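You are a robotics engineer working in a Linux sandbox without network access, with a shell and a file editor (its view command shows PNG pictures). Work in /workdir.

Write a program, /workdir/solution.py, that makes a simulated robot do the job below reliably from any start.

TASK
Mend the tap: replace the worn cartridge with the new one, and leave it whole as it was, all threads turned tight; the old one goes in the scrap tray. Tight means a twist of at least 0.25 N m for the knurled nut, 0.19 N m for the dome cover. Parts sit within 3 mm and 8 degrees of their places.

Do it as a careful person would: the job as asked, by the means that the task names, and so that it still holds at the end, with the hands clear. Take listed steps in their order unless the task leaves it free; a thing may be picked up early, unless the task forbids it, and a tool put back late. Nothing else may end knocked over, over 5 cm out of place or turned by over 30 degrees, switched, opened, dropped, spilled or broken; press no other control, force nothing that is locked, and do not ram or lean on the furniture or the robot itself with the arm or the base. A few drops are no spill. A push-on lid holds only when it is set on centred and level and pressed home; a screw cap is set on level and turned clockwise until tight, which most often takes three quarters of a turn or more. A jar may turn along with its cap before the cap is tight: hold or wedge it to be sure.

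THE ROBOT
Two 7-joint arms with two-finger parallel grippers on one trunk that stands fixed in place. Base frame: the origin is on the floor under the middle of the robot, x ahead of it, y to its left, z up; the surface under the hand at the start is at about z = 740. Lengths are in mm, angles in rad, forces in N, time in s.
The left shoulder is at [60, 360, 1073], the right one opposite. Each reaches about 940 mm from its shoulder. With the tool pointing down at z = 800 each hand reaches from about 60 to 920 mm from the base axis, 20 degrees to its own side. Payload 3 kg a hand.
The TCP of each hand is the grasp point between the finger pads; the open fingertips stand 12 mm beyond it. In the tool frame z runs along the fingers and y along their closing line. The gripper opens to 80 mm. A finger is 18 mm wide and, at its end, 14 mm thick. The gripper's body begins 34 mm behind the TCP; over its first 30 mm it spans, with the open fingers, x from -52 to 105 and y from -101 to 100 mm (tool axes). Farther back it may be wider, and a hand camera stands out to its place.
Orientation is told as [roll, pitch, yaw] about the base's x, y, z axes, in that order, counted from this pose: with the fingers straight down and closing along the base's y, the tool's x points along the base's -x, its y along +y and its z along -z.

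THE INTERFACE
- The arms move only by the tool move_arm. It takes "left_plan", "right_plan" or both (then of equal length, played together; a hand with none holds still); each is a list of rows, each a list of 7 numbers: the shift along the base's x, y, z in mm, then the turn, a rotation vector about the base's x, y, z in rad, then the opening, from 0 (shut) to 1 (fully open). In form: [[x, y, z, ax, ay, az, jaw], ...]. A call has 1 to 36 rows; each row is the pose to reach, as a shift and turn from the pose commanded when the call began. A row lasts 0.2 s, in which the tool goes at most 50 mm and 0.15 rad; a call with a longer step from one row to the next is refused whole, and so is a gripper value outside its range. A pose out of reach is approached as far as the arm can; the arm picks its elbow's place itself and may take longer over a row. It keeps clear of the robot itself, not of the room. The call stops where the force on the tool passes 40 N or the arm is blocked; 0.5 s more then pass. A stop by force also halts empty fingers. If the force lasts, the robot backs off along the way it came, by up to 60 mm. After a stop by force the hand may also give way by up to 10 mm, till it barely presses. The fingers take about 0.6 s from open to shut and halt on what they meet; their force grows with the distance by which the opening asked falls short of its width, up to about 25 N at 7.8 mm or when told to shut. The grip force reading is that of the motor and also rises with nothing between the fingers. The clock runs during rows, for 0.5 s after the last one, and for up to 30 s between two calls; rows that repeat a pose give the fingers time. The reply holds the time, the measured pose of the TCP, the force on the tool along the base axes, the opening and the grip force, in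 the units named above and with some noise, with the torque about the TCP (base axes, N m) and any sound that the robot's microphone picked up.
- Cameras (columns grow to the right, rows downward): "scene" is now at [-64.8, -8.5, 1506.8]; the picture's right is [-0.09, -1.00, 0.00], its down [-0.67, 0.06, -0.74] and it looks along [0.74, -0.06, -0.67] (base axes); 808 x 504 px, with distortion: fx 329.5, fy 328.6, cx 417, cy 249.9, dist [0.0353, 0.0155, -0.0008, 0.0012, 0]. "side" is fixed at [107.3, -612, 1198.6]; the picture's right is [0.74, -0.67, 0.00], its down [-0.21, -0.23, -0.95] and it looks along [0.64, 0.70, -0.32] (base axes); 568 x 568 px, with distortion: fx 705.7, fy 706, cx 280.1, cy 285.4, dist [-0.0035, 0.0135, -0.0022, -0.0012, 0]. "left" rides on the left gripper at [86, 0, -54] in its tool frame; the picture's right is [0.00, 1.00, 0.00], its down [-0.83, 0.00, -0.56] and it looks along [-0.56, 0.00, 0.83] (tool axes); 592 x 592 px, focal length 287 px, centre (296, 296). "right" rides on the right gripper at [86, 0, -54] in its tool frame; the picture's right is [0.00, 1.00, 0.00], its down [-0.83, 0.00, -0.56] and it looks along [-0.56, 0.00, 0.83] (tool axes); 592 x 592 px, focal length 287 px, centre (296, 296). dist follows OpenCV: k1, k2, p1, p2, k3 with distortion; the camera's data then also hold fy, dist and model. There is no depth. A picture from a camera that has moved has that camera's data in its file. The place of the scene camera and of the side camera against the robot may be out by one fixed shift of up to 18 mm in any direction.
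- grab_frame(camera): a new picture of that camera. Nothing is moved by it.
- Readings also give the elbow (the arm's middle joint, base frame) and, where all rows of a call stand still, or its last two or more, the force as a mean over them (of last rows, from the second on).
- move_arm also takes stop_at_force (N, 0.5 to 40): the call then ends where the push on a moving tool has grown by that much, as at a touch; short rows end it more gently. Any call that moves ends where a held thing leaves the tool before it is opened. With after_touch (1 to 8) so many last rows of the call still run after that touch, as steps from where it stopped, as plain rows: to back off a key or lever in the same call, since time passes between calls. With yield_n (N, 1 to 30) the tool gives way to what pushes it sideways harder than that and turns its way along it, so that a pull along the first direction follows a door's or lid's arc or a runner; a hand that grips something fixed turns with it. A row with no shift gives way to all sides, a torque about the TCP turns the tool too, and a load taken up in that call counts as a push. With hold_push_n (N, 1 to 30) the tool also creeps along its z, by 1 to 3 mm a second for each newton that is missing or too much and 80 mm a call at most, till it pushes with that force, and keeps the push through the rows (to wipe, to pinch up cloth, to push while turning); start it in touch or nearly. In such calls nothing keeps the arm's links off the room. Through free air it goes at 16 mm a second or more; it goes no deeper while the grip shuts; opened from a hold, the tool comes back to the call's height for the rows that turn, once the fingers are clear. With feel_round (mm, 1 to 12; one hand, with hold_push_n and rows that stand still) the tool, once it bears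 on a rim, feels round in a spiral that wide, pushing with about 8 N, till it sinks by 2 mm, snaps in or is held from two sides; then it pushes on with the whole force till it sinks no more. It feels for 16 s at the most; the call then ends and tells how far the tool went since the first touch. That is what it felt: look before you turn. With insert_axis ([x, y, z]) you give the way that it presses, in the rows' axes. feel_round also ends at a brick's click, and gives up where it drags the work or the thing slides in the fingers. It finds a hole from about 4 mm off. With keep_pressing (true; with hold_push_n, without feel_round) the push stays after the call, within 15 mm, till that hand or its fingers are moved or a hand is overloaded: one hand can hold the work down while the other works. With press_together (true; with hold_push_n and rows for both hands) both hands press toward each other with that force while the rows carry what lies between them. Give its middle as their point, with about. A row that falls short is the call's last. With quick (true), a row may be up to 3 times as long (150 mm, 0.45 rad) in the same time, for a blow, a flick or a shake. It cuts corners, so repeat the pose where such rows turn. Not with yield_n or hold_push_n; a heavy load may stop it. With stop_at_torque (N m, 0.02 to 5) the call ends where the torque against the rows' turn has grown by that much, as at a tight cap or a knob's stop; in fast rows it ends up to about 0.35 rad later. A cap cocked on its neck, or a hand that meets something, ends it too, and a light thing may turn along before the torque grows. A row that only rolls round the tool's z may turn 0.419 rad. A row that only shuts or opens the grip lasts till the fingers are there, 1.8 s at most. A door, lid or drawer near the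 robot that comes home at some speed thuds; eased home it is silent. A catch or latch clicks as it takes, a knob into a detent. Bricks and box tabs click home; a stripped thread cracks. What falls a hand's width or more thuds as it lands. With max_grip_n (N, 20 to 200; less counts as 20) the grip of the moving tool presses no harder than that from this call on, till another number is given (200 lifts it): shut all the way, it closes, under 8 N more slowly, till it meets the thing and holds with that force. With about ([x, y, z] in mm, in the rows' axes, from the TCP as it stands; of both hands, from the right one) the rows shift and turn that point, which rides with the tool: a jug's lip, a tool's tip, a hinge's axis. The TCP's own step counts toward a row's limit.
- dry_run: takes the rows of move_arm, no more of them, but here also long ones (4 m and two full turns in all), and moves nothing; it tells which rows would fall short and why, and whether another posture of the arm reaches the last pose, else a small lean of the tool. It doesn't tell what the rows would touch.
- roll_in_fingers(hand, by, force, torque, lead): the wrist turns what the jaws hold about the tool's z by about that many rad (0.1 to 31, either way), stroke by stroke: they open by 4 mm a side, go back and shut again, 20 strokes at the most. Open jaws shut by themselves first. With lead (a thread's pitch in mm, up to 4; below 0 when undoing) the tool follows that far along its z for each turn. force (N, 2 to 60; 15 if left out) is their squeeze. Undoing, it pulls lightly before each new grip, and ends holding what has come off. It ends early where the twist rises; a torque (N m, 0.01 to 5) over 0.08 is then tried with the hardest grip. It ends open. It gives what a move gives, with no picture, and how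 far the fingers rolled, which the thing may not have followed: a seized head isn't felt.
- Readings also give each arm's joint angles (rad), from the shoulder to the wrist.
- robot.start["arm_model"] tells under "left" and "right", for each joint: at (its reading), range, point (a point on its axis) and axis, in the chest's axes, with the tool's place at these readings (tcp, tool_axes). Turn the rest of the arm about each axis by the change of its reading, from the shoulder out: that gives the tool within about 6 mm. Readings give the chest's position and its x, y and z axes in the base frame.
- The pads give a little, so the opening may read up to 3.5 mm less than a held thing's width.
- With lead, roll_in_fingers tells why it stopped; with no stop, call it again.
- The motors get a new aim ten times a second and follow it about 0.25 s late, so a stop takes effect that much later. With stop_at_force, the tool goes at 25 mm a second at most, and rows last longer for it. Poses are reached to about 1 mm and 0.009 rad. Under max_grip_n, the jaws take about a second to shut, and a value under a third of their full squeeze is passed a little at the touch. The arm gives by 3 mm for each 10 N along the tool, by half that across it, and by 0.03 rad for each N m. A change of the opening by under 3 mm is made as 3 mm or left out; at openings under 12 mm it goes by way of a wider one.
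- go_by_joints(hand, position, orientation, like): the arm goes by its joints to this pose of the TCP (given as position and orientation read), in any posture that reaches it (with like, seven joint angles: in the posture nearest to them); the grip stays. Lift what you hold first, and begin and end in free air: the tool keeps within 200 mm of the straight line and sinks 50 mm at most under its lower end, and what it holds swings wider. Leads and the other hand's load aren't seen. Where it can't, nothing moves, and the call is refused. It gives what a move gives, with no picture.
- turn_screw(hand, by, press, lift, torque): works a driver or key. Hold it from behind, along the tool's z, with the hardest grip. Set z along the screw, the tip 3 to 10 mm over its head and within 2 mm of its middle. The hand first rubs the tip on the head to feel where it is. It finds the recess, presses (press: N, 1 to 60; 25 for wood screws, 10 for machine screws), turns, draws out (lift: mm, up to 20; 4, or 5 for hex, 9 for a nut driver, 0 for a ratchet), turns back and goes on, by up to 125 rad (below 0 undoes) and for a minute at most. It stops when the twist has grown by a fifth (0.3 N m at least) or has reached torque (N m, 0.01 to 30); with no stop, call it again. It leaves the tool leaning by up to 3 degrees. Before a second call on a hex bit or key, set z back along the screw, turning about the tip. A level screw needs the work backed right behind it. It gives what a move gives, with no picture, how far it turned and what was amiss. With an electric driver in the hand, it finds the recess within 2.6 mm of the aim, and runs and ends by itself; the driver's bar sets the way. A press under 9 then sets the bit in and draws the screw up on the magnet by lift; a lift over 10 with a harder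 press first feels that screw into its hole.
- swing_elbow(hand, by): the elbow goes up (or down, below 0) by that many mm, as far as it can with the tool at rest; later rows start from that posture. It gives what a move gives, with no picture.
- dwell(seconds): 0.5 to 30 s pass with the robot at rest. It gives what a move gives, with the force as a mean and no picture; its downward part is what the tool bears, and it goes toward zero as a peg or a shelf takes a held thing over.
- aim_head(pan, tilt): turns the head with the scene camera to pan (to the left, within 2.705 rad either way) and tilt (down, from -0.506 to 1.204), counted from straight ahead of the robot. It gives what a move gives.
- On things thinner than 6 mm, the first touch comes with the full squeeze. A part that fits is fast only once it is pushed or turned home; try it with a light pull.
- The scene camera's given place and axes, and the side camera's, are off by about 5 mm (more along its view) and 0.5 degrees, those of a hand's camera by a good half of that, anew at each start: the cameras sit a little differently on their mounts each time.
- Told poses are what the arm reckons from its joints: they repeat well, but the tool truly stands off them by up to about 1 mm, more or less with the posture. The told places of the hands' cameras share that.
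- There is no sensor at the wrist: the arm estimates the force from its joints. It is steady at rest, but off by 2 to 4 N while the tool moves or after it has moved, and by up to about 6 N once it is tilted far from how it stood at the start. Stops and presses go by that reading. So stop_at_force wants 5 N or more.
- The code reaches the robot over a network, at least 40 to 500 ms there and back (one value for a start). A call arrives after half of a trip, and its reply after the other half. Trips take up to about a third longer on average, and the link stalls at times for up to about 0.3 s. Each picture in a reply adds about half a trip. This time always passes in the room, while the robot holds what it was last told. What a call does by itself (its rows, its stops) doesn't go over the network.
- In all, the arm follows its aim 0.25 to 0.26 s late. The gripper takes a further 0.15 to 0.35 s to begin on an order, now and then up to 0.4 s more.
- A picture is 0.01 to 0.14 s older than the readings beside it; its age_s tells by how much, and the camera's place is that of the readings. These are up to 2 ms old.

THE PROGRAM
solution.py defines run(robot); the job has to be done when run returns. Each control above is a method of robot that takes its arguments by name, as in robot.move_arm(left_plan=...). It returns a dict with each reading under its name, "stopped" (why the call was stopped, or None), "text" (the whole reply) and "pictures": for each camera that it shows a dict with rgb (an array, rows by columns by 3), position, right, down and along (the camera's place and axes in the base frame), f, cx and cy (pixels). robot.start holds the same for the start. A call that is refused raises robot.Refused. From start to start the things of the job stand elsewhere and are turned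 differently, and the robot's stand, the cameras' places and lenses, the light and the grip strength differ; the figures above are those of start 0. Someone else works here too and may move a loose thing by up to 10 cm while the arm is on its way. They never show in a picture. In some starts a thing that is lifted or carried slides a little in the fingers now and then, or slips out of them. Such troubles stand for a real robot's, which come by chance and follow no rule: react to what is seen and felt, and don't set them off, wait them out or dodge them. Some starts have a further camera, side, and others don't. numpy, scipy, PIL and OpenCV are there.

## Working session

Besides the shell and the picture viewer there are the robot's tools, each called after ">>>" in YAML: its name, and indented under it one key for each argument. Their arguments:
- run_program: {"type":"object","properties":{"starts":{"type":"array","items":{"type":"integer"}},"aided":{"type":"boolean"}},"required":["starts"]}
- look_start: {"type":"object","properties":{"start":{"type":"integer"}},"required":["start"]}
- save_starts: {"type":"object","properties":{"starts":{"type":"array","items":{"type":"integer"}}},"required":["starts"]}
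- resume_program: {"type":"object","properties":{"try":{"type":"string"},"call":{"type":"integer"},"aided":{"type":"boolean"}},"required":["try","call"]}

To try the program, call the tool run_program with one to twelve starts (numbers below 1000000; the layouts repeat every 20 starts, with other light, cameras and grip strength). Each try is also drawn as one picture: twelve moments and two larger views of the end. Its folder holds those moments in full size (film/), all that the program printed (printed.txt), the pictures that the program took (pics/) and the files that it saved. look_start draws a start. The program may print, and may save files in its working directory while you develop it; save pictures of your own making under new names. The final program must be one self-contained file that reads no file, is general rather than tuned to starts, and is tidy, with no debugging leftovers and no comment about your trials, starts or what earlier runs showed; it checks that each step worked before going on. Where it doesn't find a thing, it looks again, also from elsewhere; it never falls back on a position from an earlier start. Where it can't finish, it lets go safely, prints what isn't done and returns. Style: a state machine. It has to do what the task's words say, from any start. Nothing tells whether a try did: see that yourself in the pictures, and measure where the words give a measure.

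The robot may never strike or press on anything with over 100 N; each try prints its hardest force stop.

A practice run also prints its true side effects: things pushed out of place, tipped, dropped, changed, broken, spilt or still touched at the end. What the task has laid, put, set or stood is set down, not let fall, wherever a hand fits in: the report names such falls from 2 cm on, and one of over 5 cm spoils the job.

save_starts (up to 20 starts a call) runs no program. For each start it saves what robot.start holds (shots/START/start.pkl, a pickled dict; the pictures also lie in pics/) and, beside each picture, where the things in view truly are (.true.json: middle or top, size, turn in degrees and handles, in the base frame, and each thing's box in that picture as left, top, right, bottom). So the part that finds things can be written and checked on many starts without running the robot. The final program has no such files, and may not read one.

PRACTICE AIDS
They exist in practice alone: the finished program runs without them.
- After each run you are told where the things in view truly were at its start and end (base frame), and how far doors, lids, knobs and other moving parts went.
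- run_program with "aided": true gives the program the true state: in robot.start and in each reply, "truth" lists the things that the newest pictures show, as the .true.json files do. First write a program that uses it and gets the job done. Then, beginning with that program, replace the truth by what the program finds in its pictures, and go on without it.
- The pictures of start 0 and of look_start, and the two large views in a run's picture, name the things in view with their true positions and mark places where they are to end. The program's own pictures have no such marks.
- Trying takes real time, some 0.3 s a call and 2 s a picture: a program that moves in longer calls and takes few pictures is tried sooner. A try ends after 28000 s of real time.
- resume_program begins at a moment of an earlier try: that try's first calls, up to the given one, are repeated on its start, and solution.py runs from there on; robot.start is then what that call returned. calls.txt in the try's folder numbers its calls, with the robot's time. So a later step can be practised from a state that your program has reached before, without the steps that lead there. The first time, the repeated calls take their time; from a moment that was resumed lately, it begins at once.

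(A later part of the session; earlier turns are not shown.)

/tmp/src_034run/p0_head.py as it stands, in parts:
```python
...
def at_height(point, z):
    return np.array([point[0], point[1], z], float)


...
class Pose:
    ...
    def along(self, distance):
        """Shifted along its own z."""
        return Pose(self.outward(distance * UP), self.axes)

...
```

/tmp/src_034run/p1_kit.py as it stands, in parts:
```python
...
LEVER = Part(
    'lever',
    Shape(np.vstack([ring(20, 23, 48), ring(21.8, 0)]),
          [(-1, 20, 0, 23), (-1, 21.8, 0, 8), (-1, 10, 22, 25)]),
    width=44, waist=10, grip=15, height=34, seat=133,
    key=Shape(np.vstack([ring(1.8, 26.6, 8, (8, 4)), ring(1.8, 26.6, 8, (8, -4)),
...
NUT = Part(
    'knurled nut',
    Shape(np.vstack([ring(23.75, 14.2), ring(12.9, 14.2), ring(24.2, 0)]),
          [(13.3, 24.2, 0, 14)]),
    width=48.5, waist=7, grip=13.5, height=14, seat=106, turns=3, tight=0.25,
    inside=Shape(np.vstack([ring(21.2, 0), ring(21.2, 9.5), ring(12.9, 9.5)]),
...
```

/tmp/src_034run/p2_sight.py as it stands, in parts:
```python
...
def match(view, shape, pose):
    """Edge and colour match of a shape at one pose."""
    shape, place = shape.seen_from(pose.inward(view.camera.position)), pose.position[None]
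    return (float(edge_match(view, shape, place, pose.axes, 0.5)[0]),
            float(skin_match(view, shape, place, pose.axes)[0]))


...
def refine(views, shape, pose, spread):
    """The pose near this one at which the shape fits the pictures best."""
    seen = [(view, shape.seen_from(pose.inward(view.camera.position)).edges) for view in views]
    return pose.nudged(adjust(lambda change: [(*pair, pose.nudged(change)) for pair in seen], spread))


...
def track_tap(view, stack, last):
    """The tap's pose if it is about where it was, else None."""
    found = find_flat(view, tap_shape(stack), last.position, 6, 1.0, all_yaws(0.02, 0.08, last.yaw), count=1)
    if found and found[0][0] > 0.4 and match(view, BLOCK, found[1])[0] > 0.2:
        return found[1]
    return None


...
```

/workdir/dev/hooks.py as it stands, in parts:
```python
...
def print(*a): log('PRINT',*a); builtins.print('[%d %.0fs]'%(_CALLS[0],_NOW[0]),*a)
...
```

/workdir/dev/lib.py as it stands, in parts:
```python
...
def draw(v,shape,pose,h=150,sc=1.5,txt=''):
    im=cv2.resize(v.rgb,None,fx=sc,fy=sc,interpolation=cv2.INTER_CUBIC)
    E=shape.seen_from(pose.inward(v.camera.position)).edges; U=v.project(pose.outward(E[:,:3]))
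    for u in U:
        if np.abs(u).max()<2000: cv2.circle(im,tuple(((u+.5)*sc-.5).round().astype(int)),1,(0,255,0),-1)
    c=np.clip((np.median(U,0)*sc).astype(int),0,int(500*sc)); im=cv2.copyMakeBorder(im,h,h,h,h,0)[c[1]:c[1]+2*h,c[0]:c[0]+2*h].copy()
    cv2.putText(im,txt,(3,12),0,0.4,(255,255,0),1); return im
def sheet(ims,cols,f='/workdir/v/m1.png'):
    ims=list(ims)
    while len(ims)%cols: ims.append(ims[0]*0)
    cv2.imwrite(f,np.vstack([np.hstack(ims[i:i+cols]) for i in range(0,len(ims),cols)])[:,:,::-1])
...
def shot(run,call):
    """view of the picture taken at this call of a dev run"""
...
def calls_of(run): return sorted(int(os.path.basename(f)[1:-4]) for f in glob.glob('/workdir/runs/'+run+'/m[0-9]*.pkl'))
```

>>> run_program:
  starts: [2,3,4,7,8,9,10,12,13,14,16,19]
  aided: true

```text
start 2: the program ran to its end; ended at 731 s after 502 calls; force stops 0; side effects: none; picture: runs/041_start2/film.png
truly, at the start (base frame, mm): new cartridge middle [510.0, -59.0, 788.0], turned 30.0 degrees; dome cover middle [640.0, 145.0, 869.0], turned -90.0 degrees; mixer lever middle [601.0, 145.0, 902.0], turned -90.0 degrees; scrap top [620.0, -185.0, 756.0], turned -90.0 degrees; scrap tray middle [620.0, -185.0, 766.0], turned -90.0 degrees; grey work shorts middle [849.0, -129.0, 773.0], its own corners (two of the hem, then the upper outer ends) [[803.0, -119.0, 741.0], [812.0, -248.0, 741.0], [916.0, -247.0, 746.0], [942.0, -99.0, 742.0]], the middle of its top edge [869.0, -205.0, 741.0], 18% lying open; old mixer tap middle [576.0, 145.0, 810.0], turned -90.0 degrees; folded work shorts middle [602.0, -486.0, 764.0], turned -89.0 degrees; tap kit board middle [570.0, 145.0, 746.0], turned -90.0 degrees
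truly, at the end (base frame, mm): new cartridge middle [640.0, 144.0, 866.0], turned -91.0 degrees; dome cover middle [642.0, 144.0, 869.0], turned 86.0 degrees; mixer lever middle [602.0, 144.0, 902.0], turned -91.0 degrees; worn cartridge middle [605.0, -174.0, 792.0], turned -47.0 degrees; scrap top [620.0, -185.0, 756.0], turned -90.0 degrees; folded work shorts middle [602.0, -486.0, 764.0], turned -89.0 degrees; folded work shorts middle [584.0, -500.0, 748.0], turned -91.0 degrees
[137 212s] INJECT dome cover at [   0.7 -142.1  200. ] tilt [0.0, 0.0]
[137 212s] PUT_DOWN: injected
[202 315s] INJECT knurled nut at [  0.    0.  155.9] tilt [0.0, 0.0]
[202 315s] TAKE_OFF: injected
[286 425s] INJECT new cartridge at [131.4 203.4 178.4] tilt [0.0, 0.0]
[286 425s] SEAT: injected
[396 586s] The knurled nut is tight at 0.68 N m.
[458 677s] The dome cover is tight at 0.81 N m.
[502 731s] The tap is mended.

start 3: the program ran to its end; ended at 1603 s after 878 calls; force stops 0; side effects: none; picture: runs/041_start3/film.png
truly, at the start (base frame, mm): new cartridge middle [652.0, -70.0, 788.0], turned 70.0 degrees; dome cover middle [640.0, 95.0, 869.0], turned -90.0 degrees; mixer lever middle [601.0, 95.0, 902.0], turned -90.0 degrees; scrap top [523.0, -198.0, 756.0], turned 173.0 degrees; scrap tray middle [523.0, -198.0, 766.0], turned 173.0 degrees; old mixer tap middle [576.0, 95.0, 810.0], turned -90.0 degrees; tap kit board middle [570.0, 95.0, 746.0], turned -90.0 degrees; tap leaflet middle [848.0, 248.0, 873.0], turned -89.0 degrees; grey work shorts middle [849.0, -179.0, 773.0], its own corners (two of the hem, then the upper outer ends) [[803.0, -169.0, 741.0], [812.0, -298.0, 741.0], [916.0, -298.0, 746.0], [942.0, -149.0, 742.0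]], the middle of its top edge [869.0, -255.0, 741.0], 18% lying open; folded work shorts middle [602.0, -536.0, 764.0], turned -89.0 degrees
truly, at the end (base frame, mm): new cartridge middle [641.0, 94.0, 866.0], turned -90.0 degrees; dome cover middle [642.0, 94.0, 869.0], turned 9.0 degrees; mixer lever middle [603.0, 94.0, 902.0], turned -89.0 degrees; worn cartridge middle [522.0, -196.0, 792.0], turned -109.0 degrees; scrap top [523.0, -198.0, 756.0], turned 173.0 degrees; folded work shorts middle [602.0, -536.0, 764.0], turned -89.0 degrees; folded work shorts middle [584.0, -551.0, 748.0], turned -91.0 degrees
[67 110s] INJECT lever at [  0.    0.  181.3] tilt [0.0, 0.0]
[67 110s] PUT_DOWN: injected
[222 480s] CHECK_PLACE: the lever is not to be found
[382 898s] CHECK_PLACE: the lever is not to be found
[555 1158s] INJECT worn cartridge at [  0.    0.  146.6] tilt [0.0, 0.0]
[555 1158s] TAKE_OFF: injected
[608 1224s] INJECT new cartridge at [ -9.5 163.  116.9] tilt [0.0, 0.0]
[608 1224s] SEAT: injected
[740 1416s] The knurled nut is tight at 0.77 N m.
[832 1544s] The dome cover is tight at 1.24 N m.
[878 1602s] The tap is mended.

start 4: the program ran to its end; ended at 793 s after 538 calls; force stops 0; side effects: none; picture: runs/041_start4/film.png
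truly, at the start (base frame, mm): new cartridge middle [604.0, -46.0, 788.0], turned 177.0 degrees; dome cover middle [590.0, 95.0, 869.0], turned -90.0 degrees; mixer lever middle [551.0, 95.0, 902.0], turned -90.0 degrees; scrap top [570.0, -235.0, 756.0], turned -90.0 degrees; old mixer tap middle [526.0, 95.0, 810.0], turned -90.0 degrees; tap kit board middle [520.0, 95.0, 746.0], turned -90.0 degrees; scrap tray middle [570.0, -235.0, 766.0], turned -90.0 degrees; tap leaflet middle [800.0, 214.0, 873.0], turned -90.0 degrees
truly, at the end (base frame, mm): new cartridge middle [587.0, 96.0, 866.0], turned -92.0 degrees; dome cover middle [589.0, 96.0, 869.0], turned 152.0 degrees; mixer lever middle [550.0, 96.0, 902.0], turned -91.0 degrees; worn cartridge middle [567.0, -233.0, 792.0], turned -129.0 degrees; scrap top [570.0, -235.0, 756.0], turned -90.0 degrees; folded work shorts middle [552.0, -536.0, 764.0], turned -89.0 degrees; folded work shorts middle [534.0, -551.0, 748.0], turned -91.0 degrees
[137 210s] INJECT dome cover at [  0.    0.  165.5] tilt [0.0, 0.0]
[137 210s] TAKE_OFF: injected
[424 623s] The knurled nut is tight at 0.61 N m.
[483 718s] The dome cover is tight at 0.95 N m.
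[538 793s] The tap is mended.

start 7: the program ran to its end; ended at 1346 s after 802 calls; force stops 0; side effects: mt nut was dropped, not set down; mt lever was dropped, not set down; picture: runs/041_start7/film.png
truly, at the start (base frame, mm): new cartridge middle [504.0, 5.0, 788.0], turned 45.0 degrees; dome cover middle [640.0, 195.0, 869.0], turned -90.0 degrees; mixer lever middle [601.0, 195.0, 902.0], turned -90.0 degrees; scrap top [620.0, -135.0, 756.0], turned -90.0 degrees; old mixer tap middle [576.0, 195.0, 810.0], turned -90.0 degrees; tap kit board middle [570.0, 195.0, 746.0], turned -90.0 degrees; scrap tray middle [620.0, -135.0, 766.0], turned -90.0 degrees; tap leaflet middle [881.0, 287.0, 873.0], turned -93.0 degrees
truly, at the end (base frame, mm): new cartridge middle [641.0, 195.0, 866.0], turned -90.0 degrees; dome cover middle [642.0, 195.0, 869.0], turned 6.0 degrees; mixer lever middle [603.0, 196.0, 902.0], turned -91.0 degrees; worn cartridge middle [621.0, -133.0, 792.0], turned -135.0 degrees; scrap top [621.0, -135.0, 756.0], turned -90.0 degrees; folded work shorts middle [602.0, -436.0, 764.0], turned -89.0 degrees; folded work shorts middle [584.0, -450.0, 748.0], turned -91.0 degrees
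[77 136s] INJECT lever at [ 103.4 -191.6  200. ] tilt [0.0, 0.0]
[77 136s] PUT_DOWN: injected
[206 347s] INJECT knurled nut at [  44.6 -103.9  200. ] tilt [0.0, 0.0]
[206 347s] PUT_DOWN: injected
[234 408s] HAND_OVER: a part has slipped out of the left hand
[269 482s] PICK_UP: a part has slipped out of the left hand
[358 641s] INJECT worn cartridge at [ 23.8 329.6  74. ] tilt [0.0, 0.0]
[358 641s] PUT_DOWN: injected
[428 744s] INJECT new cartridge at [137.6 189.3 135.1] tilt [0.0, 0.0]
[428 744s] SEAT: injected
[483 845s] SEAT: the new cartridge has slid in the fingers
[546 934s] SEAT: a part has slipped out of the left hand
[665 1143s] The knurled nut is tight at 0.69 N m.
[757 1282s] The dome cover is tight at 0.65 N m.
[802 1346s] The tap is mended.

start 8: the program ran to its end; ended at 706 s after 498 calls; force stops 0; side effects: none; picture: runs/041_start8/film.png
truly, at the start (base frame, mm): new cartridge middle [572.0, -47.0, 788.0], turned 48.0 degrees; dome cover middle [590.0, 145.0, 869.0], turned -90.0 degrees; mixer lever middle [551.0, 145.0, 902.0], turned -90.0 degrees; scrap top [570.0, -185.0, 756.0], turned -90.0 degrees; scrap tray middle [570.0, -185.0, 766.0], turned -90.0 degrees; grey work shorts middle [799.0, -129.0, 773.0], its own corners (two of the hem, then the upper outer ends) [[753.0, -119.0, 741.0], [762.0, -248.0, 741.0], [866.0, -247.0, 746.0], [892.0, -99.0, 742.0]], the middle of its top edge [819.0, -205.0, 741.0], 18% lying open; tap leaflet middle [844.0, 243.0, 873.0], turned -90.0 degrees; old mixer tap middle [526.0, 145.0, 810.0], turned -90.0 degrees
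truly, at the end (base frame, mm): new cartridge middle [590.0, 145.0, 866.0], turned -90.0 degrees; dome cover middle [591.0, 145.0, 869.0], turned 13.0 degrees; mixer lever middle [552.0, 146.0, 902.0], turned -92.0 degrees; worn cartridge middle [569.0, -183.0, 792.0], turned -126.0 degrees; scrap top [570.0, -185.0, 756.0], turned -90.0 degrees; folded work shorts middle [552.0, -486.0, 764.0], turned -89.0 degrees; folded work shorts middle [534.0, -500.0, 748.0], turned -91.0 degrees
[207 302s] INJECT knurled nut at [   1.1 -281.   118.3] tilt [0.0, 0.0]
[207 302s] PUT_DOWN: injected
[359 522s] The knurled nut is tight at 0.60 N m.
[453 650s] The dome cover is tight at 0.68 N m.
[498 706s] The tap is mended.

start 9: the program ran to its end; ended at 827 s after 537 calls; force stops 0; side effects: none; picture: runs/041_start9/film.png
truly, at the start (base frame, mm): new cartridge middle [688.0, -99.0, 788.0], turned -125.0 degrees; dome cover middle [690.0, 95.0, 869.0], turned -90.0 degrees; mixer lever middle [651.0, 95.0, 902.0], turned -90.0 degrees; scrap top [670.0, -235.0, 756.0], turned -90.0 degrees; scrap tray middle [670.0, -235.0, 766.0], turned -90.0 degrees; old mixer tap middle [626.0, 95.0, 810.0], turned -90.0 degrees; tap kit board middle [620.0, 95.0, 746.0], turned -90.0 degrees; grey work shorts middle [899.0, -179.0, 773.0], its own corners (two of the hem, then the upper outer ends) [[853.0, -169.0, 741.0], [862.0, -298.0, 741.0], [966.0, -298.0, 746.0], [992.0, -149.0, 742.0]], the middle of its top edge [919.0, -255.0, 741.0], 18% lying open; folded work shorts middle [652.0, -536.0, 764.0], turned -89.0 degrees
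truly, at the end (base frame, mm): new cartridge middle [690.0, 95.0, 866.0], turned -90.0 degrees; dome cover middle [691.0, 94.0, 869.0], turned 5.0 degrees; mixer lever middle [652.0, 95.0, 902.0], turned -90.0 degrees; worn cartridge middle [664.0, -234.0, 792.0], turned -126.0 degrees; scrap top [670.0, -235.0, 756.0], turned -90.0 degrees; folded work shorts middle [652.0, -536.0, 764.0], turned -89.0 degrees; folded work shorts middle [634.0, -551.0, 748.0], turned -91.0 degrees
[80 135s] INJECT lever at [  0.    0.  196.8] tilt [-0.11, 0.16]
[80 135s] PUT_DOWN: injected
[432 668s] The knurled nut is tight at 0.79 N m.
[491 765s] The dome cover is tight at 0.80 N m.
[537 827s] The tap is mended.

start 10: the program ran to its end; ended at 912 s after 551 calls; force stops 0; side effects: none; picture: runs/041_start10/film.png
truly, at the start (base frame, mm): new cartridge middle [528.0, 85.0, 788.0], turned -132.0 degrees; dome cover middle [640.0, 245.0, 869.0], turned -90.0 degrees; mixer lever middle [601.0, 245.0, 902.0], turned -90.0 degrees; scrap top [620.0, -85.0, 756.0], turned -90.0 degrees; scrap tray middle [620.0, -85.0, 766.0], turned -90.0 degrees; old mixer tap middle [576.0, 245.0, 810.0], turned -90.0 degrees; tap kit board middle [570.0, 245.0, 746.0], turned -90.0 degrees
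truly, at the end (base frame, mm): new cartridge middle [641.0, 245.0, 866.0], turned -91.0 degrees; dome cover middle [642.0, 245.0, 869.0], turned 16.0 degrees; mixer lever middle [603.0, 244.0, 902.0], turned -89.0 degrees; worn cartridge middle [618.0, -83.0, 792.0], turned -124.0 degrees; scrap top [621.0, -85.0, 756.0], turned -90.0 degrees; folded work shorts middle [602.0, -386.0, 764.0], turned -89.0 degrees; folded work shorts middle [584.0, -400.0, 748.0], turned -91.0 degrees; old mixer tap middle [578.0, 246.0, 810.0], turned -90.0 degrees
[69 119s] INJECT lever at [  0.    0.  198.4] tilt [-0.2, 0.19]
[69 119s] PUT_DOWN: injected
[247 425s] INJECT worn cartridge at [  0.    0.  157.3] tilt [0.0, 0.0]
[247 425s] TAKE_OFF: injected
[328 541s] INJECT knurled nut at [  40.6 -279.1   93.2] tilt [0.0, 0.0]
[328 541s] SEAT: injected
[345 569s] PICK_UP: the knurled nut is no longer where it was
[419 704s] The knurled nut is tight at 0.63 N m.
[508 846s] The dome cover is tight at 1.07 N m.
[551 912s] The tap is mended.

start 12: the program ran to its end; ended at 1070 s after 738 calls; force stops 1, the hardest at 40 N; side effects: mt worn was dropped, not set down; mt nut was dropped, not set down; mt cartridge was dropped, not set down; picture: runs/041_start12/film.png
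truly, at the start (base frame, mm): new cartridge middle [483.0, 34.0, 788.0], turned 92.0 degrees; dome cover middle [640.0, 195.0, 869.0], turned -90.0 degrees; mixer lever middle [601.0, 195.0, 902.0], turned -90.0 degrees; scrap top [582.0, 0.0, 756.0], turned 90.0 degrees; scrap tray middle [582.0, 0.0, 766.0], turned 90.0 degrees; old mixer tap middle [576.0, 195.0, 810.0], turned -90.0 degrees; tap kit board middle [570.0, 195.0, 746.0], turned -90.0 degrees; grey work shorts middle [849.0, -79.0, 773.0], its own corners (two of the hem, then the upper outer ends) [[803.0, -69.0, 741.0], [812.0, -198.0, 741.0], [916.0, -198.0, 746.0], [942.0, -49.0, 742.0]], the middle of its top edge [869.0, -155.0, 741.0], 18% lying open; folded work shorts middle [602.0, -436.0, 764.0], turned -89.0 degrees
truly, at the end (base frame, mm): new cartridge middle [641.0, 195.0, 866.0], turned -90.0 degrees; dome cover middle [642.0, 195.0, 869.0], turned 14.0 degrees; mixer lever middle [603.0, 195.0, 902.0], turned -89.0 degrees; worn cartridge middle [616.0, -19.0, 774.0], turned -4.0 degrees; scrap top [583.0, 0.0, 756.0], turned 90.0 degrees; folded work shorts middle [602.0, -436.0, 764.0], turned -89.0 degrees; folded work shorts middle [584.0, -451.0, 748.0], turned -91.0 degrees
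[73 114s] INJECT lever at [  0.    0.  187.7] tilt [0.0, 0.0]
[73 114s] PUT_DOWN: injected
[226 333s] INJECT knurled nut at [  37.8 -258.4  200. ] tilt [0.0, 0.0]
[226 333s] PUT_DOWN: injected
[250 368s] INJECT worn cartridge at [  0.    0.  203.4] tilt [0.19, 0.16]
[250 368s] PUT_DOWN: injected
[315 484s] INJECT new cartridge at [ 73.5  -9.2 217.8] tilt [0.0, 0.0]
[315 484s] SEAT: injected
[600 897s] The knurled nut is tight at 0.58 N m.
[695 1018s] The dome cover is tight at 0.83 N m.
[738 1070s] The tap is mended.

start 13: the program ran to its end; ended at 862 s after 586 calls; force stops 0; side effects: mt worn was dropped, not set down; picture: runs/041_start13/film.png
truly, at the start (base frame, mm): new cartridge middle [465.0, -184.0, 788.0], turned -12.0 degrees; dome cover middle [640.0, 45.0, 869.0], turned -90.0 degrees; mixer lever middle [601.0, 45.0, 902.0], turned -90.0 degrees; scrap top [579.0, -144.0, 756.0], turned 83.0 degrees; scrap tray middle [579.0, -144.0, 766.0], turned 83.0 degrees; old mixer tap middle [576.0, 45.0, 810.0], turned -90.0 degrees; grey work shorts middle [849.0, -229.0, 773.0], its own corners (two of the hem, then the upper outer ends) [[803.0, -219.0, 741.0], [812.0, -348.0, 741.0], [916.0, -348.0, 746.0], [942.0, -199.0, 742.0]], the middle of its top edge [869.0, -305.0, 741.0], 18% lying open; tap leaflet middle [885.0, 154.0, 873.0], turned -88.0 degrees; tap kit board middle [570.0, 45.0, 746.0], turned -90.0 degrees
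truly, at the end (base frame, mm): new cartridge middle [641.0, 46.0, 866.0], turned -90.0 degrees; dome cover middle [642.0, 46.0, 869.0], turned 8.0 degrees; mixer lever middle [603.0, 45.0, 902.0], turned -90.0 degrees; worn cartridge middle [578.0, -194.0, 786.0], turned -71.0 degrees; scrap top [579.0, -146.0, 756.0], turned 83.0 degrees; folded work shorts middle [602.0, -586.0, 764.0], turned -89.0 degrees; folded work shorts middle [584.0, -601.0, 748.0], turned -91.0 degrees
[73 117s] INJECT lever at [ 125.4 -180.3  200. ] tilt [0.0, 0.0]
[73 117s] PUT_DOWN: injected
[129 213s] INJECT dome cover at [  0.    0.  164.2] tilt [0.0, 0.0]
[129 213s] TAKE_OFF: injected
[253 394s] INJECT worn cartridge at [ 55.4 191.4 224.8] tilt [-0.1, -0.25]
[253 394s] PUT_DOWN: injected
[296 469s] PICK_UP: the worn cartridge is no longer where it was
[441 680s] The knurled nut is tight at 0.67 N m.
[540 808s] The dome cover is tight at 0.99 N m.
[586 862s] The tap is mended.

start 14: the program ran to its end; ended at 1062 s after 812 calls; force stops 0; side effects: none; picture: runs/041_start14/film.png
truly, at the start (base frame, mm): new cartridge middle [549.0, 69.0, 788.0], turned -43.0 degrees; dome cover middle [690.0, 245.0, 869.0], turned -90.0 degrees; mixer lever middle [651.0, 245.0, 902.0], turned -90.0 degrees; worn cartridge middle [689.0, 245.0, 866.0], turned -90.0 degrees; scrap top [670.0, -85.0, 756.0], turned -90.0 degrees; scrap tray middle [670.0, -85.0, 766.0], turned -90.0 degrees; old mixer tap middle [626.0, 245.0, 810.0], turned -90.0 degrees; tap kit board middle [620.0, 245.0, 746.0], turned -90.0 degrees; folded work shorts middle [652.0, -386.0, 764.0], turned -89.0 degrees; folded work shorts middle [634.0, -400.0, 748.0], turned -91.0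 degrees; grey work shorts middle [899.0, -29.0, 773.0], its own corners (two of the hem, then the upper outer ends) [[853.0, -19.0, 741.0], [862.0, -148.0, 741.0], [966.0, -147.0, 746.0], [992.0, 1.0, 742.0]], the middle of its top edge [919.0, -105.0, 741.0], 18% lying open
truly, at the end (base frame, mm): new cartridge middle [691.0, 248.0, 866.0], turned -90.0 degrees; dome cover middle [692.0, 247.0, 869.0], turned 19.0 degrees; mixer lever middle [652.0, 246.0, 902.0], turned -88.0 degrees; worn cartridge middle [664.0, -80.0, 792.0], turned -125.0 degrees; scrap top [670.0, -85.0, 756.0], turned -90.0 degrees; folded work shorts middle [652.0, -386.0, 764.0], turned -89.0 degrees; folded work shorts middle [634.0, -400.0, 748.0], turned -91.0 degrees
[75 111s] INJECT lever at [  0.    0.  181.7] tilt [0.0, 0.0]
[75 111s] PUT_DOWN: injected
[224 316s] INJECT knurled nut at [  0.    0.  162.6] tilt [0.0, 0.0]
[224 316s] TAKE_OFF: injected
[447 601s] The knurled nut is tight at 0.57 N m.
[451 604s] The knurled nut is not home; it comes off again.
[669 885s] The knurled nut is tight at 0.61 N m.
[770 1012s] The dome cover is tight at 0.77 N m.
[812 1062s] The tap is mended.

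start 16: the program ran to its end; ended at 1291 s after 763 calls; force stops 0; side effects: none; picture: runs/041_start16/film.png
truly, at the start (base frame, mm): new cartridge middle [419.0, -59.0, 788.0], turned 125.0 degrees; dome cover middle [540.0, 95.0, 869.0], turned -90.0 degrees; mixer lever middle [501.0, 95.0, 902.0], turned -90.0 degrees; scrap top [440.0, -185.0, 756.0], turned -87.0 degrees; grey work shorts middle [749.0, -179.0, 773.0], its own corners (two of the hem, then the upper outer ends) [[703.0, -169.0, 741.0], [712.0, -298.0, 741.0], [816.0, -298.0, 746.0], [842.0, -149.0, 742.0]], the middle of its top edge [769.0, -255.0, 741.0], 18% lying open; scrap tray middle [440.0, -185.0, 766.0], turned -87.0 degrees; old mixer tap middle [476.0, 95.0, 810.0], turned -90.0 degrees; tap leaflet middle [799.0, 171.0, 873.0], turned -75.0 degrees
truly, at the end (base frame, mm): new cartridge middle [541.0, 95.0, 866.0], turned -90.0 degrees; dome cover middle [542.0, 95.0, 869.0], turned 45.0 degrees; mixer lever middle [503.0, 95.0, 902.0], turned -90.0 degrees; worn cartridge middle [441.0, -184.0, 792.0], turned -133.0 degrees; scrap top [441.0, -185.0, 756.0], turned -87.0 degrees; folded work shorts middle [502.0, -536.0, 764.0], turned -89.0 degrees; folded work shorts middle [484.0, -551.0, 748.0], turned -91.0 degrees
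[229 408s] INJECT worn cartridge at [  0.    0.  146.9] tilt [0.0, 0.0]
[229 408s] TAKE_OFF: injected
[314 545s] INJECT knurled nut at [  0.   23.2 200. ] tilt [-0.2, 0.02]
[314 545s] SEAT: injected
[414 675s] PUT_DOWN: the left hand did not get where it should
[513 866s] PICK_UP: the knurled nut is no longer where it was
[606 1022s] The knurled nut is tight at 0.63 N m.
[626 1052s] INJECT dome cover at [ -6.1 -98.2 200. ] tilt [0.0, 0.0]
[626 1052s] SEAT: injected
[720 1218s] The dome cover is tight at 0.70 N m.
[763 1290s] The tap is mended.

start 19: the program ran to its end; ended at 3374 s after 1325 calls; force stops 0; side effects: none; picture: runs/041_start19/film.png
truly, at the start (base frame, mm): new cartridge middle [552.0, -157.0, 788.0], turned 135.0 degrees; dome cover middle [690.0, 95.0, 869.0], turned -90.0 degrees; mixer lever middle [651.0, 95.0, 902.0], turned -90.0 degrees; scrap top [687.0, -138.0, 756.0], turned -161.0 degrees; scrap tray middle [687.0, -138.0, 766.0], turned -161.0 degrees; old mixer tap middle [626.0, 95.0, 810.0], turned -90.0 degrees; tap kit board middle [620.0, 95.0, 746.0], turned -90.0 degrees
truly, at the end (base frame, mm): new cartridge middle [552.0, -157.0, 788.0], turned 135.0 degrees; dome cover middle [690.0, 95.0, 869.0], turned -90.0 degrees; mixer lever middle [812.0, -37.0, 764.0], turned 174.0 degrees; worn cartridge middle [689.0, 95.0, 866.0], turned -90.0 degrees; scrap top [687.0, -138.0, 756.0], turned -161.0 degrees; folded work shorts middle [652.0, -536.0, 764.0], turned -89.0 degrees; folded work shorts middle [634.0, -551.0, 748.0], turned -91.0 degrees
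[79 130s] INJECT lever at [  0.    0.  199.2] tilt [-0.38, 0.45]
[79 130s] PUT_DOWN: injected
[167 307s] DRAG: there is no room for the hand at the lever
[317 667s] CHECK_PLACE: the lever is not to be found
[480 1067s] PICK_UP: the lever is not to be found
[497 1106s] DRAG: there is no room for the hand at the lever
[507 1123s] DRAG: there is no room for the hand at the lever
[655 1496s] CHECK_PLACE: the lever is not to be found
[809 1919s] PICK_UP: the lever is not to be found
[828 1966s] DRAG: there is no room for the hand at the lever
[990 2418s] DRAG: there is no room for the hand at the lever
[1142 2858s] CHECK_PLACE: the lever is not to be found
[1305 3321s] PICK_UP: the lever is not to be found
[1323 3367s] DRAG: there is no room for the hand at the lever
[1325 3374s] Not done: the new cartridge is not fast in its place; the knurled nut is not fast in its place; the dome cover is not fast in its place; the lever is not fast in its place; the worn cartridge is not in the scrap tray.
```

```bash
cd /workdir; echo "--- 14"; awk '$1>=380 && $1<=456' runs/041_start14/log.txt | grep -v "   move\|picture" | cut -c1-200; echo "--- 13"; awk '$1>=250 && $1<=312' runs/041_start13/log.txt | grep -v "   move\|picture\|   dry" | cut -c1-200
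```

```text
--- 14
 387  540.6 TWIST 0.22
 393  547.0 TWIST 0.57
 400  554.4 TWIST 0.53
 408  562.3 TWIST 0.36
 416  570.0 TWIST 0.39
 424  578.2 TWIST 0.32
 432  586.2 TWIST 0.27
 439  593.6 TWIST 0.39
 447  601.3 TWIST 0.45
 447  601.3 PRINT The knurled nut is tight at 0.57 N m.
 451  603.8 TAP [690.3 247.8 752.3] yaw -179.6 tilt 0.0 ERR [0.3 1.8 0.3] 0.4 truetilt 0 [0.79, 0.83]
 451  603.8 PRINT The knurled nut is not home; it comes off again.
 451  603.8 STATE TAKE_OFF knurled nut left
 454  606.5 SPOT [568.5 506.9 752.3]
--- 13
 253  393.6 PRINT INJECT worn cartridge at [ 55.4 191.4 224.8] tilt [-0.1, -0.25]
 253  393.6 PRINT PUT_DOWN: injected
 253  393.6 STATE RECOVER worn cartridge left
 253  393.6 STATE CHOOSE worn cartridge left
 253  393.6 STATE CHECK_PLACE worn cartridge left
 256  394.5 TRAY [ 581.4 -144.7  752.3] yaw 84.5 tilt 0.0 ERR [2.4 1.3 0.3] 91.5 truetilt 0
 262  398.9 ASKEW 0.21 0.78 worn cartridge tilt 23 mid [ 585.1 -161.4  764.5] | truth [578.0, -194.0, 786.0] 64
 265  404.9 LEADS [(34, 583, -186), (15, 638, 15), (13, 534, -230), (6, 550, 30)] | truth [578.0, -194.0, 786.0]
 272  422.8 ASKEW 0.61 0.95 worn cartridge tilt 64 mid [ 580.7 -193.9  785.9] | truth [578.0, -194.0, 786.0] 64
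 272  422.8 LOCATE worn cartridge [ 584.2 -161.7  770.2] yaw -40.3 tilt 64.1 ERR [ 4.7 31.9 18.2] 120.7 truetilt 64
 272  422.8 STATE PICK_UP worn cartridge left
 285  450.8 CAL right [-2.3  1.3  5.6] [-2.8  1.6 -0.6] board 752.3 [642.4  43.7 752.3] yaw 180.0 tilt 0.0 ERR [ 1.4 -1.3  0.3] -0.0 truetilt 0 [0.82, 0.79, 0.74, 0.76, 0.79]
 291  457.9 ASKEW 0.52 0.87 worn cartridge tilt 63 mid [ 580.5 -195.6  787.4] | truth [578.0, -194.0, 786.0] 64
 291  457.9 LOCATE worn cartridge [ 583.6 -163.6  771.2] yaw -66.4 tilt 63.3 ERR [ 4.2 29.9 19.2] 94.6 truetilt 64
 292  457.9 STANCE (array([ 579.1, -210.4,  799.3]), np.float64(1.47), np.float64(-0.82), np.float64(0.0))
 296  469.1 PRINT PICK_UP: the worn cartridge is no longer where it was
 296  469.1 STATE RECOVER worn cartridge right
 297  470.8 STATE CHOOSE worn cartridge right
 297  470.8 STATE CHECK_PLACE worn cartridge right
 301  474.1 TRAY [ 579.3 -147.4  752.5] yaw 83.2 tilt 0.0 ERR [ 0.3 -1.4  0.5] 90.2 truetilt 0
 307  482.6 ASKEW 0.63 0.89 worn cartridge tilt 64 mid [ 580.3 -195.4  785.9] | truth [578.0, -194.0, 786.0] 64
 307  482.6 LOCATE worn cartridge [ 583.6 -163.4  769.9] yaw -83.4 tilt 63.5 ERR [ 4.2 30.1 17.9] 77.6 truetilt 64
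 307  482.6 STATE CHOOSE worn cartridge right
 307  482.6 STATE PICK_UP new cartridge right
 310  491.2 LOCATE new cartridge [ 466.3 -183.8  752.4] yaw -101.8 tilt 0.0 ERR [ 1.  -0.3  0.4] 0.2 truetilt 0
```

```bash
cd /workdir; echo "--- 12"; grep -n "stopped.*force" runs/041_start12/log.txt | grep -v "stop_at" | cut -c1-330; awk '$1>=248 && $1<=315' runs/041_start12/log.txt | grep -v "   move\|picture\|   dry" | cut -c1-180; echo "--- 3"; awk '$1>=66 && $1<=130' runs/041_start3/log.txt | grep -v "   move\|picture\|   dry" | cut -c1-200;  awk '$1>=382 && $1<=420' runs/041_start3/log.txt | grep -v "   move\|picture\|   dry" | cut -c1-200
```

```text
--- 12
 250  368.3 PRINT INJECT worn cartridge at [  0.    0.  203.4] tilt [0.19, 0.16]
 250  368.3 PRINT PUT_DOWN: injected
 250  368.3 STATE RECOVER worn cartridge left
 250  368.3 STATE CHOOSE worn cartridge left
 250  368.3 STATE CHECK_PLACE worn cartridge left
 256  377.1 SEATED worn cartridge None (truth (array([615.1, -15.5, 755. ]), 90))
 256  377.1 ASKEW 0.36 0.93 worn cartridge tilt 10 mid [641.8 195.1 868.1] | truth [615.0, -17.0, 773.0] 90
 262  392.5 ASKEW 0.27 0.72 worn cartridge tilt 31 mid [637.3 182.7 825.6] | truth [615.0, -17.0, 773.0] 90
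 265  400.6 LEADS [(26, 616, 7), (13, 613, 33), (6, 786, 23)] | truth [615.0, -17.0, 773.0]
 271  409.4 ASKEW 0.77 0.90 worn cartridge tilt 92 mid [614.2 -17.7 773.8] | truth [615.0, -17.0, 773.0] 90
 271  409.4 LOCATE worn cartridge [616.2  18.2 774.8] yaw 3.7 tilt 91.6 ERR [ 1.1 33.7 19.8] 97.7 truetilt 90
 271  409.4 STATE PICK_UP worn cartridge left
 271  409.4 STANCE None
 271  409.4 STATE DRAG worn cartridge left
 272  409.4 STANCE (array([604.6,  -5.1, 798.5]), np.float64(-0.4), np.float64(-0.17), 0.0)
 281  431.8 STATE CHECK_PLACE worn cartridge left
 284  432.9 TRAY [584.4   0.8 752.4] yaw 91.7 tilt 0.0 ERR [1.4 0.8 0.4] 91.7 truetilt 0
 290  442.5 ASKEW 0.28 0.28 worn cartridge tilt 84 mid [581.4 -13.5 765.5] | truth [615.0, -19.0, 774.0] 90
 293  447.4 LEADS [(59, 616, -13), (16, 574, 87), (12, 765, -137), (9, 613, -44)] | truth [615.0, -19.0, 774.0]
 299  461.4 ASKEW 0.69 0.92 worn cartridge tilt 89 mid [613.2 -19.4 774.6] | truth [615.0, -19.0, 774.0] 90
 299  461.4 LOCATE worn cartridge [616.   16.4 774. ] yaw 158.8 tilt 89.0 ERR [ 1.1 36.9 18. ] 72.8 truetilt 90
 299  461.4 STATE CHOOSE worn cartridge left
 299  461.4 STATE PICK_UP new cartridge left
 302  467.5 LOCATE new cartridge [482.9  34.3 752.5] yaw 2.0 tilt 0.0 ERR [0.4 0.3 0.5] 0.0 truetilt 0
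 303  467.5 STANCE (array([482.9,  34.3, 804.5]), np.float64(-0.36), 0.0, 0.0)
 311  477.2 HELD new cartridge True [ 1.2  0.7 -0.6] tilt 0.6 | [483.8  34.6 763.2] yaw 2.0 tilt 0.6 ERR [ 1.3 -0.3  0.2] -1.0 truetilt 0
 311  477.2 STATE SEAT new cartridge left
 315  483.9 PRINT INJECT new cartridge at [ 73.5  -9.2 217.8] tilt [0.0, 0.0]
 315  483.9 PRINT SEAT: injected
 315  483.9 STATE RECOVER new cartridge left
 315  483.9 STATE CHOOSE new cartridge left
 315  483.9 STATE CHECK_PLACE new cartridge left
--- 3
  67  110.5 PRINT INJECT lever at [  0.    0.  181.3] tilt [0.0, 0.0]
  67  110.5 PRINT PUT_DOWN: injected
  67  110.5 STATE RECOVER lever left
  68  111.3 STATE CHOOSE lever left
  68  111.3 STATE CHECK_PLACE lever left
  74  117.9 ASKEW 0.46 1.00 lever tilt 177 mid [640.6  94.5 892.9] | truth [600.0, 95.0, 901.0] 7
  80  134.6 ASKEW 0.30 1.00 lever tilt 126 mid [648.5  98.1 785.8] | truth [600.0, 95.0, 901.0] 7
  83  141.6 LEADS [(22, 555, 90), (21, 813, 78), (19, 796, 112), (17, 567, -22)] | truth [600.0, 95.0, 901.0]
  89  155.8 ASKEW 0.27 1.00 lever tilt 107 mid [571.1  72.4 800.1] | truth [600.0, 95.0, 901.0] 7
  95  165.3 ASKEW 0.44 1.00 lever tilt 17 mid [808.6  83.5 750.8] | truth [600.0, 95.0, 901.0] 7
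  98  173.6 LEADS [(26, 645, -28), (19, 509, 169), (17, 620, 131), (16, 562, 13)] | truth [600.0, 95.0, 901.0]
 104  184.1 ASKEW 0.38 1.00 lever tilt 106 mid [654.  -27.4 762.2] | truth [600.0, 95.0, 901.0] 7
 111  201.2 ASKEW 0.28 1.00 lever tilt 161 mid [638.9 108.  785.2] | truth [600.0, 95.0, 901.0] 7
 114  208.2 LEADS [(28, 638, 211), (20, 587, 184), (18, 601, 54), (17, 534, 100)] | truth [600.0, 95.0, 901.0]
 120  223.8 ASKEW 0.43 1.00 lever tilt 82 mid [661.3 209.1 773.9] | truth [600.0, 95.0, 901.0] 7
 126  237.3 ASKEW 0.30 1.00 lever tilt 72 mid [589.1 172.1 794.5] | truth [600.0, 95.0, 901.0] 7
 129  244.7 LEADS [(28, 536, 97), (27, 782, 126), (17, 575, -164), (17, 844, -143)] | truth [600.0, 95.0, 901.0]
 382  898.1 ASKEW 0.32 1.00 lever tilt 111 mid [637.5 115.  792.6] | truth [600.0, 95.0, 901.0] 7
 382  898.1 PRINT CHECK_PLACE: the lever is not to be found
 382  898.1 STATE RECOVER lever left
 382  898.1 STATE CHOOSE lever left
 382  898.1 STATE CHECK_PLACE lever left
 388  913.9 ASKEW 0.70 1.00 lever tilt 8 mid [639.3  94.  906.3] | truth [600.0, 95.0, 901.0] 7
 388  913.9 LOCATE lever [641.7  94.  889.4] yaw 178.2 tilt 8.1 ERR [ 2.4 -1.  13.4] -1.8 truetilt 7
 388  913.9 STATE PICK_UP lever left
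 391  925.4 SPOT [520.5 314.  752. ]
 392  925.4 STANCE (array([639.5,  94. , 904.3]), np.float64(0.0), np.float64(-0.14), np.float64(0.0))
 401  938.2 HELD lever True [ 0.4 -0.4 -0.5] tilt 0.6 | [642.1  92.4 911.2] yaw 178.2 tilt 7.3 ERR [ 3.8 -0.6 12.2] -1.8 truetilt 7
 401  938.2 STATE PUT_DOWN lever left
 402  938.2 STANCE (array([520.3, 314.5, 767.7]), np.float64(-0.4), np.float64(0.0), 0.0)
 406  943.9 HELD lever True [-0.4  0.2 -0.3] tilt 1.0 | [519.4 313.7 796.9] yaw 155.2 tilt 1.0 ERR [ 0.2 -1.  -0.1] -1.8 truetilt 1
 413  956.1 STATE CHECK_PLACE lever left
 416  957.5 LOCATE lever [520.8 312.8 751.8] yaw 156.1 tilt 0.0 ERR [ 0.6  0.2 -0.2] -0.9 truetilt 0
 416  957.5 STATE CHOOSE lever left
 416  957.5 STATE TAKE_OFF dome cover left
 419  959.0 SPOT [620.4 273.9 752. ]
```

```bash
cd /workdir; grep "stopped" runs/041_start12/log.txt | grep -v "stop_at_\|hold_push" | cut -c1-330; echo; awk '$1>=408 && $1<=420' runs/041_start16/log.txt | cut -c1-260; echo; cat dev/lib.py; awk '$1>=446 && $1<=452' runs/041_start14/log.txt | cut -c1-200
```

```text
 408  639.7 STANCE (array([443.6, 355.4, 776.2]), np.float64(-3.2), np.float64(0.63), 0.0)
 409  666.0    move l 7 [0. 0. 0.] 0.00  -> [544.9, 23.1, 952.7] [0.007, 0.0, -1.583] F [-1.0, 1.4, -0.1] Mz -0.14 op 47.3 24.0 
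 410  669.7    move l 14 [-101.7  333.1    0. ] -1.62  -> [443.1, 356.1, 952.8] [0.007, -0.002, 3.081] F [-2.1, 0.0, -1.1] Mz -0.1 op 47.3 23.4 
 411  672.2    move l 6 [0. 0. 0.] 0.00  -> [443.5, 356.1, 952.9] [0.003, 0.63, 3.085] F [0.3, -0.1, 0.4] Mz 0.09 op 47.3 24.4 
 412  673.3    move l 6 [   0.     0.  -131.4] 0.00  -> [443.0, 356.0, 948.3] [0.002, 0.63, 3.087] F [-0.5, 0.1, -3.2] Mz 0.05 op 47.3 24.1 ["left hand out of reach, approached as far as the arm can: row 1 (row 1: the arm would meet the robot's body; s"]
 413  674.3    move l 6 [   0.6   -0.6 -127.1] -0.00  -> [443.0, 356.1, 948.5] [0.002, 0.63, 3.087] F [-0.8, -0.1, -3.3] Mz 0.05 op 47.3 23.9 ["left hand out of reach, approached as far as the arm can: row 1 (row 1: the arm would meet the robot's body; s"]
 414  675.4    move l 6 [   0.6   -0.7 -127.3] -0.00  -> [443.0, 356.1, 948.5] [0.002, 0.63, 3.087] F [-0.7, 0.1, -3.1] Mz 0.03 op 47.3 23.9 ["left hand out of reach, approached as far as the arm can: row 1 (row 1: the arm would meet the robot's body; s"]
 414  675.4 PRINT PUT_DOWN: the left hand did not get where it should
 414  675.4 STATE RECOVER knurled nut left
 415  676.5    move l 1 [0.  0.  4.1] 0.00  -> [443.0, 356.5, 953.2] [0.0, 0.637, 3.082] F [0.1, -0.8, -1.2] Mz 0.04 op 47.3 24.4 
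 416  676.5    dry left hand would fall short: row 1 (row 1: the arm can't take that pose from this posture; short by 25.0 mm and 0.559 rad; another posture of the arm reaches the last pose)
 418  680.0    move l 6 [0. 0. 0.] 0.00  -> [442.7, 355.8, 952.6] [0.001, -0.002, 3.082] F [-1.2, 1.4, 0.4] Mz -0.1 op 47.3 24.0 
 419  681.4    move l 3 [-19.2  -5.9  20. ] 0.30  -> [424.4, 350.5, 972.6] [0.002, 0.005, -2.902] F [-0.4, 0.5, -1.4] Mz -0.12 op 47.3 24.0 
 420  681.4    picture left
 420  681.4 SPOT [443.2 355.  752.6]
 420  681.4 STATE PUT_DOWN knurled nut left

import glob,pickle,time,json,sys
for _f in sorted(glob.glob('/workdir/src/p[0-9]*.py')): exec(compile(open(_f).read(),_f,'exec'),globals())
np.set_printoptions(precision=2,suppress=True,linewidth=170)
PARTS={'lever':LEVER,'dome':DOME,'nut':NUT,'worn':WORN,'new':NEW}
TN={'lever':'mixer lever','dome':'dome cover','nut':'knurled nut','worn':'worn cartridge','new':'new cartridge','tray':'scrap tray','tap':'old mixer tap'}
def tpose(truth,k):
    t={t['name']:t for t in truth}[TN[k]]; c=np.array(t['centre'],float); a=np.radians(t['yaw']-90)
    c=c-heading(a)*{'lever':39.3,'new':1.5,'worn':1.5,'tap':64}.get(k,0); c[2]=t['foot_top_z'][0]; return Pose(c,turned(a))
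def load(f,mount=np.zeros(6),tint=np.zeros(2)):
    d=pickle.load(open(f[:-4]+'.pkl','rb')); v=View(dict(d['pic'],rgb=cv2.imread(f[:-4]+'.png')[:,:,::-1].copy()),True,mount,tint); v.d=d; v.name=f; v.truth=d['truth']
    v.hand=Pose(np.array(d['pos']),Rotation.from_euler('xyz',d['ori']).as_matrix()); return v
def draw(v,shape,pose,h=150,sc=1.5,txt=''):
    im=cv2.resize(v.rgb,None,fx=sc,fy=sc,interpolation=cv2.INTER_CUBIC)
    E=shape.seen_from(pose.inward(v.camera.position)).edges; U=v.project(pose.outward(E[:,:3]))
    for u in U:
        if np.abs(u).max()<2000: cv2.circle(im,tuple(((u+.5)*sc-.5).round().astype(int)),1,(0,255,0),-1)
    c=np.clip((np.median(U,0)*sc).astype(int),0,int(500*sc)); im=cv2.copyMakeBorder(im,h,h,h,h,0)[c[1]:c[1]+2*h,c[0]:c[0]+2*h].copy()
    cv2.putText(im,txt,(3,12),0,0.4,(255,255,0),1); return im
def sheet(ims,cols,f='/workdir/v/m1.png'):
    ims=list(ims)
    while len(ims)%cols: ims.append(ims[0]*0)
    cv2.imwrite(f,np.vstack([np.hstack(ims[i:i+cols]) for i in range(0,len(ims),cols)])[:,:,::-1])
def diff(p,t): return np.r_[p.position-t.position,np.degrees(wrapped(p.yaw-t.yaw))]
import os
BYNAME={p.name:p for p in (LEVER,DOME,NUT,WORN,NEW)}
def shot(run,call):
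    """view of the picture taken at this call of a dev run"""
    run=run if '/' in run else '/workdir/runs/'+run
    m=pickle.load(open('%s/m%03d.pkl'%(run,call),'rb'))
    calls=sorted(int(os.path.basename(f)[1:-4]) for f in glob.glob(run+'/m[0-9]*.pkl'))
    files=sorted(f for f in glob.glob(run+'/pics/*.png') if not os.path.basename(f).startswith('000_'))
    files.sort(key=lambda f:int(os.path.basename(f).split('_')[0])); f=[files[calls.index(call)+len(files)-len(calls)]]
    pic=json.load(open(f[0][:-4]+'.json')); pic['rgb']=cv2.imread(f[0])[:,:,::-1].copy()
    v=View(pic,m['cam']!='scene',m['mount'] if m['mount'] is not None else np.zeros(6),m['tint'] if m['tint'] is not None else np.zeros(2))
    v.m=m; v.truth=m['truth']; v.file=f[0]; v.stack=[BYNAME[n] for n in m['stack']]; v.tap=m['tap'] and Pose(*m['tap']); v.hand=m['hand'] and Pose(*m['hand']); v.held=m['held'] and Pose(*m['held']); v.part=BYNAME.get(m['part'])
    return v
def calls_of(run): return sorted(int(os.path.basename(f)[1:-4]) for f in glob.glob('/workdir/runs/'+run+'/m[0-9]*.pkl'))
 446  599.9    move l 1 [0. 0. 0.] -0.02  -> [690.5, 247.1, 872.7] [0.003, 0.007, -2.796] F [-1.2, -1.2, 2.9] Mz 0.37 op 47.9 26.6 
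 447  601.3    move l 2 [0. 0. 0.] 0.00  -> [690.4, 247.3, 870.4] [0.001, -0.002, -2.814] F [-1.8, -1.1, 0.9] Mz -0.08 op 60.8 0.0 
 447  601.3 TWIST 0.45
 447  601.3 PRINT The knurled nut is tight at 0.57 N m.
 448  602.6    move l 4 [ 0.  0. 82.] 0.00  -> [689.8, 247.1, 952.6] [0.001, -0.002, -2.814] F [-1.7, -0.8, -0.8] Mz -0.03 op 60.8 0.1 
 450  603.8    move l 2 [-66.  -23.2   0. ] 0.00  -> [624.0, 224.2, 952.4] [0.001, 0.0, -2.814] F [-0.7, -1.1, -0.3] Mz 0.12 op 60.8 0.1 
 451  603.8    picture left
 451  603.8 TAP [690.3 247.8 752.3] yaw -179.6 tilt 0.0 ERR [0.3 1.8 0.3] 0.4 truetilt 0 [0.79, 0.83]
 451  603.8 PRINT The knurled nut is not home; it comes off again.
 451  603.8 STATE TAKE_OFF knurled nut left
```

```bash
cd /workdir; grep -n "stopped\|force" runs/041_start12/log.txt | grep -v "torque" | grep "stopped" | cut -c1-330 | head -20; cat > /tmp/t1.py <<'E'
exec(open('/workdir/dev/lib.py').read())
v=shot('041_start14',451)
print([(t['name'],t['centre'],t.get('tilt'),t.get('foot_top_z')) for t in v.truth if 'nut' in t['name'] or 'cartr' in t['name']])
tap=track_tap(v,v.stack,v.tap); tap=Pose(at_height(tap.position,v.tap.position[2]),tap.axes)
w=tap.along(NUT.seat); seen=refine([v],NUT.whole,w,[0.3,0.3,3,0,0,0]); print(w.position,seen.position,match(v,NUT.whole,seen),match(v,NUT.whole,w))
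ims=[draw(v,NUT.whole,seen,200,4,'seen'),draw(v,NUT.whole,w,200,4,'wanted')]
for c in [c for c in calls_of('041_start3') if 67<c<76 or 382<c<390]:
    v=shot('041_start3',c); ims.append(draw(v,LEVER.whole,v.tap.along(LEVER.seat+4),200,1.5,str(c)))
sheet(ims,3)
E
python /tmp/t1.py
```

```text
25:  23   36.8    move l 26 [  0.   0. -26.] 0.00 {'stop_at_force': 6} -> [521.0, 374.7, 764.5] [0.0, 0.0, -0.6] F [-0.1, 0.8, 1.3] Mz 0.02 op 0.0 21.1 ['stopped in row 21 (left hand): the force on the tool changed by as much as was asked; the commanded pose now l']
115: 100  153.8    move l 12 [  0.   0. -14.] 0.00 {'stop_at_force': 6} -> [520.4, 414.1, 766.9] [0.004, 0.0, -0.394] F [-0.2, 1.3, 0.6] Mz 0.16 op 43.3 32.1 ['stopped in row 8 (left hand): the force on the tool changed by as much as was asked; the commanded pose now li']
180: 159  239.8    move l 12 [  0.   0. -14.] 0.00 {'stop_at_force': 6} -> [600.0, 374.9, 768.1] [-0.004, 0.002, -1.407] F [-0.1, 0.9, 0.5] Mz 0.12 op 54.0 31.7 ['stopped in row 9 (left hand): the force on the tool changed by as much as was asked; the commanded pose now li']
315: 275  423.9    move l 19 [  0.    0.  -22.7] 0.00 {'stop_at_force': 6} -> [604.6, -5.5, 802.5] [0.0, -0.171, -0.405] F [-1.4, -0.5, 1.5] Mz 0.07 op 0.0 25.6 ['stopped in row 11 (left hand): the force on the tool changed by as much as was asked; the commanded pose now l']
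389: 339  536.9    move l 18 [  0.   0. -21.] 0.00 {'stop_at_force': 6} -> [600.5, 317.7, 798.5] [0.005, -0.002, -1.597] F [-0.9, -0.2, 1.0] Mz 0.01 op 0.0 24.9 ['stopped in row 10 (left hand): the force on the tool changed by as much as was asked; the commanded pose now l']
412: 358  567.4    move l 19 [  0.    0.  -22.7] 0.00 {'stop_at_force': 6} -> [554.4, 330.2, 799.9] [-0.002, -0.164, 0.0] F [-0.2, 0.4, 1.2] Mz 0.01 op 0.0 25.1 ['stopped in row 10 (left hand): the force on the tool changed by as much as was asked; the commanded pose now l']
416: 362  572.1    move l 10 [-33.9  12.1   0. ] 0.00 {'stop_at_force': 22} -> [534.5, 337.5, 799.8] [0.0, -0.18, 0.0] F [-0.7, 0.4, 0.9] Mz 0.05 op 9.9 0.0 ['stopped in row 8 (left hand): the force on the tool passed its limit at 40 N (the readings are from after the ']
451: 392  623.9    move l 12 [  0.   0. -14.] 0.00 {'stop_at_force': 6} -> [494.5, 521.0, 791.9] [-0.002, -0.743, -0.595] F [-2.4, -0.1, 1.5] Mz 0.22 op 36.9 31.6 ['stopped in row 9 (left hand): the force on the tool changed by as much as was asked; the commanded pose now li']
490: 426  678.8    move l 12 [  0.   0. -14.] 0.00 {'stop_at_force': 6} -> [555.4, 556.5, 808.9] [0.002, -0.853, -0.202] F [-1.7, 0.4, 1.4] Mz 0.18 op 23.6 32.3 ['stopped in row 9 (left hand): the force on the tool changed by as much as was asked; the commanded pose now li']
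731: 628  933.6    move l 32 [  0.    0.  -47.6] 0.00 {'stop_at_force': 8} -> [642.2, 195.0, 874.5] [-0.004, 0.002, 0.134] F [-0.8, -0.5, 1.9] Mz 0.05 op 54.0 30.7 ['stopped in row 32 (left hand): the force on the tool changed by as much as was asked; the commanded pose now l']
[('new cartridge', [689.0, 247.0, 866.0], 0, [830.0, 902.0]), ('knurled nut', [691.0, 247.0, 865.0], 0, [858.0, 872.0]), ('worn cartridge', [664.0, -80.0, 792.0], 0, [756.0, 828.0])]
[690.31 247.78 858.3 ] [690.15 247.79 862.29] (0.750309407711029, 1.0) (0.8502996563911438, 1.0)
```

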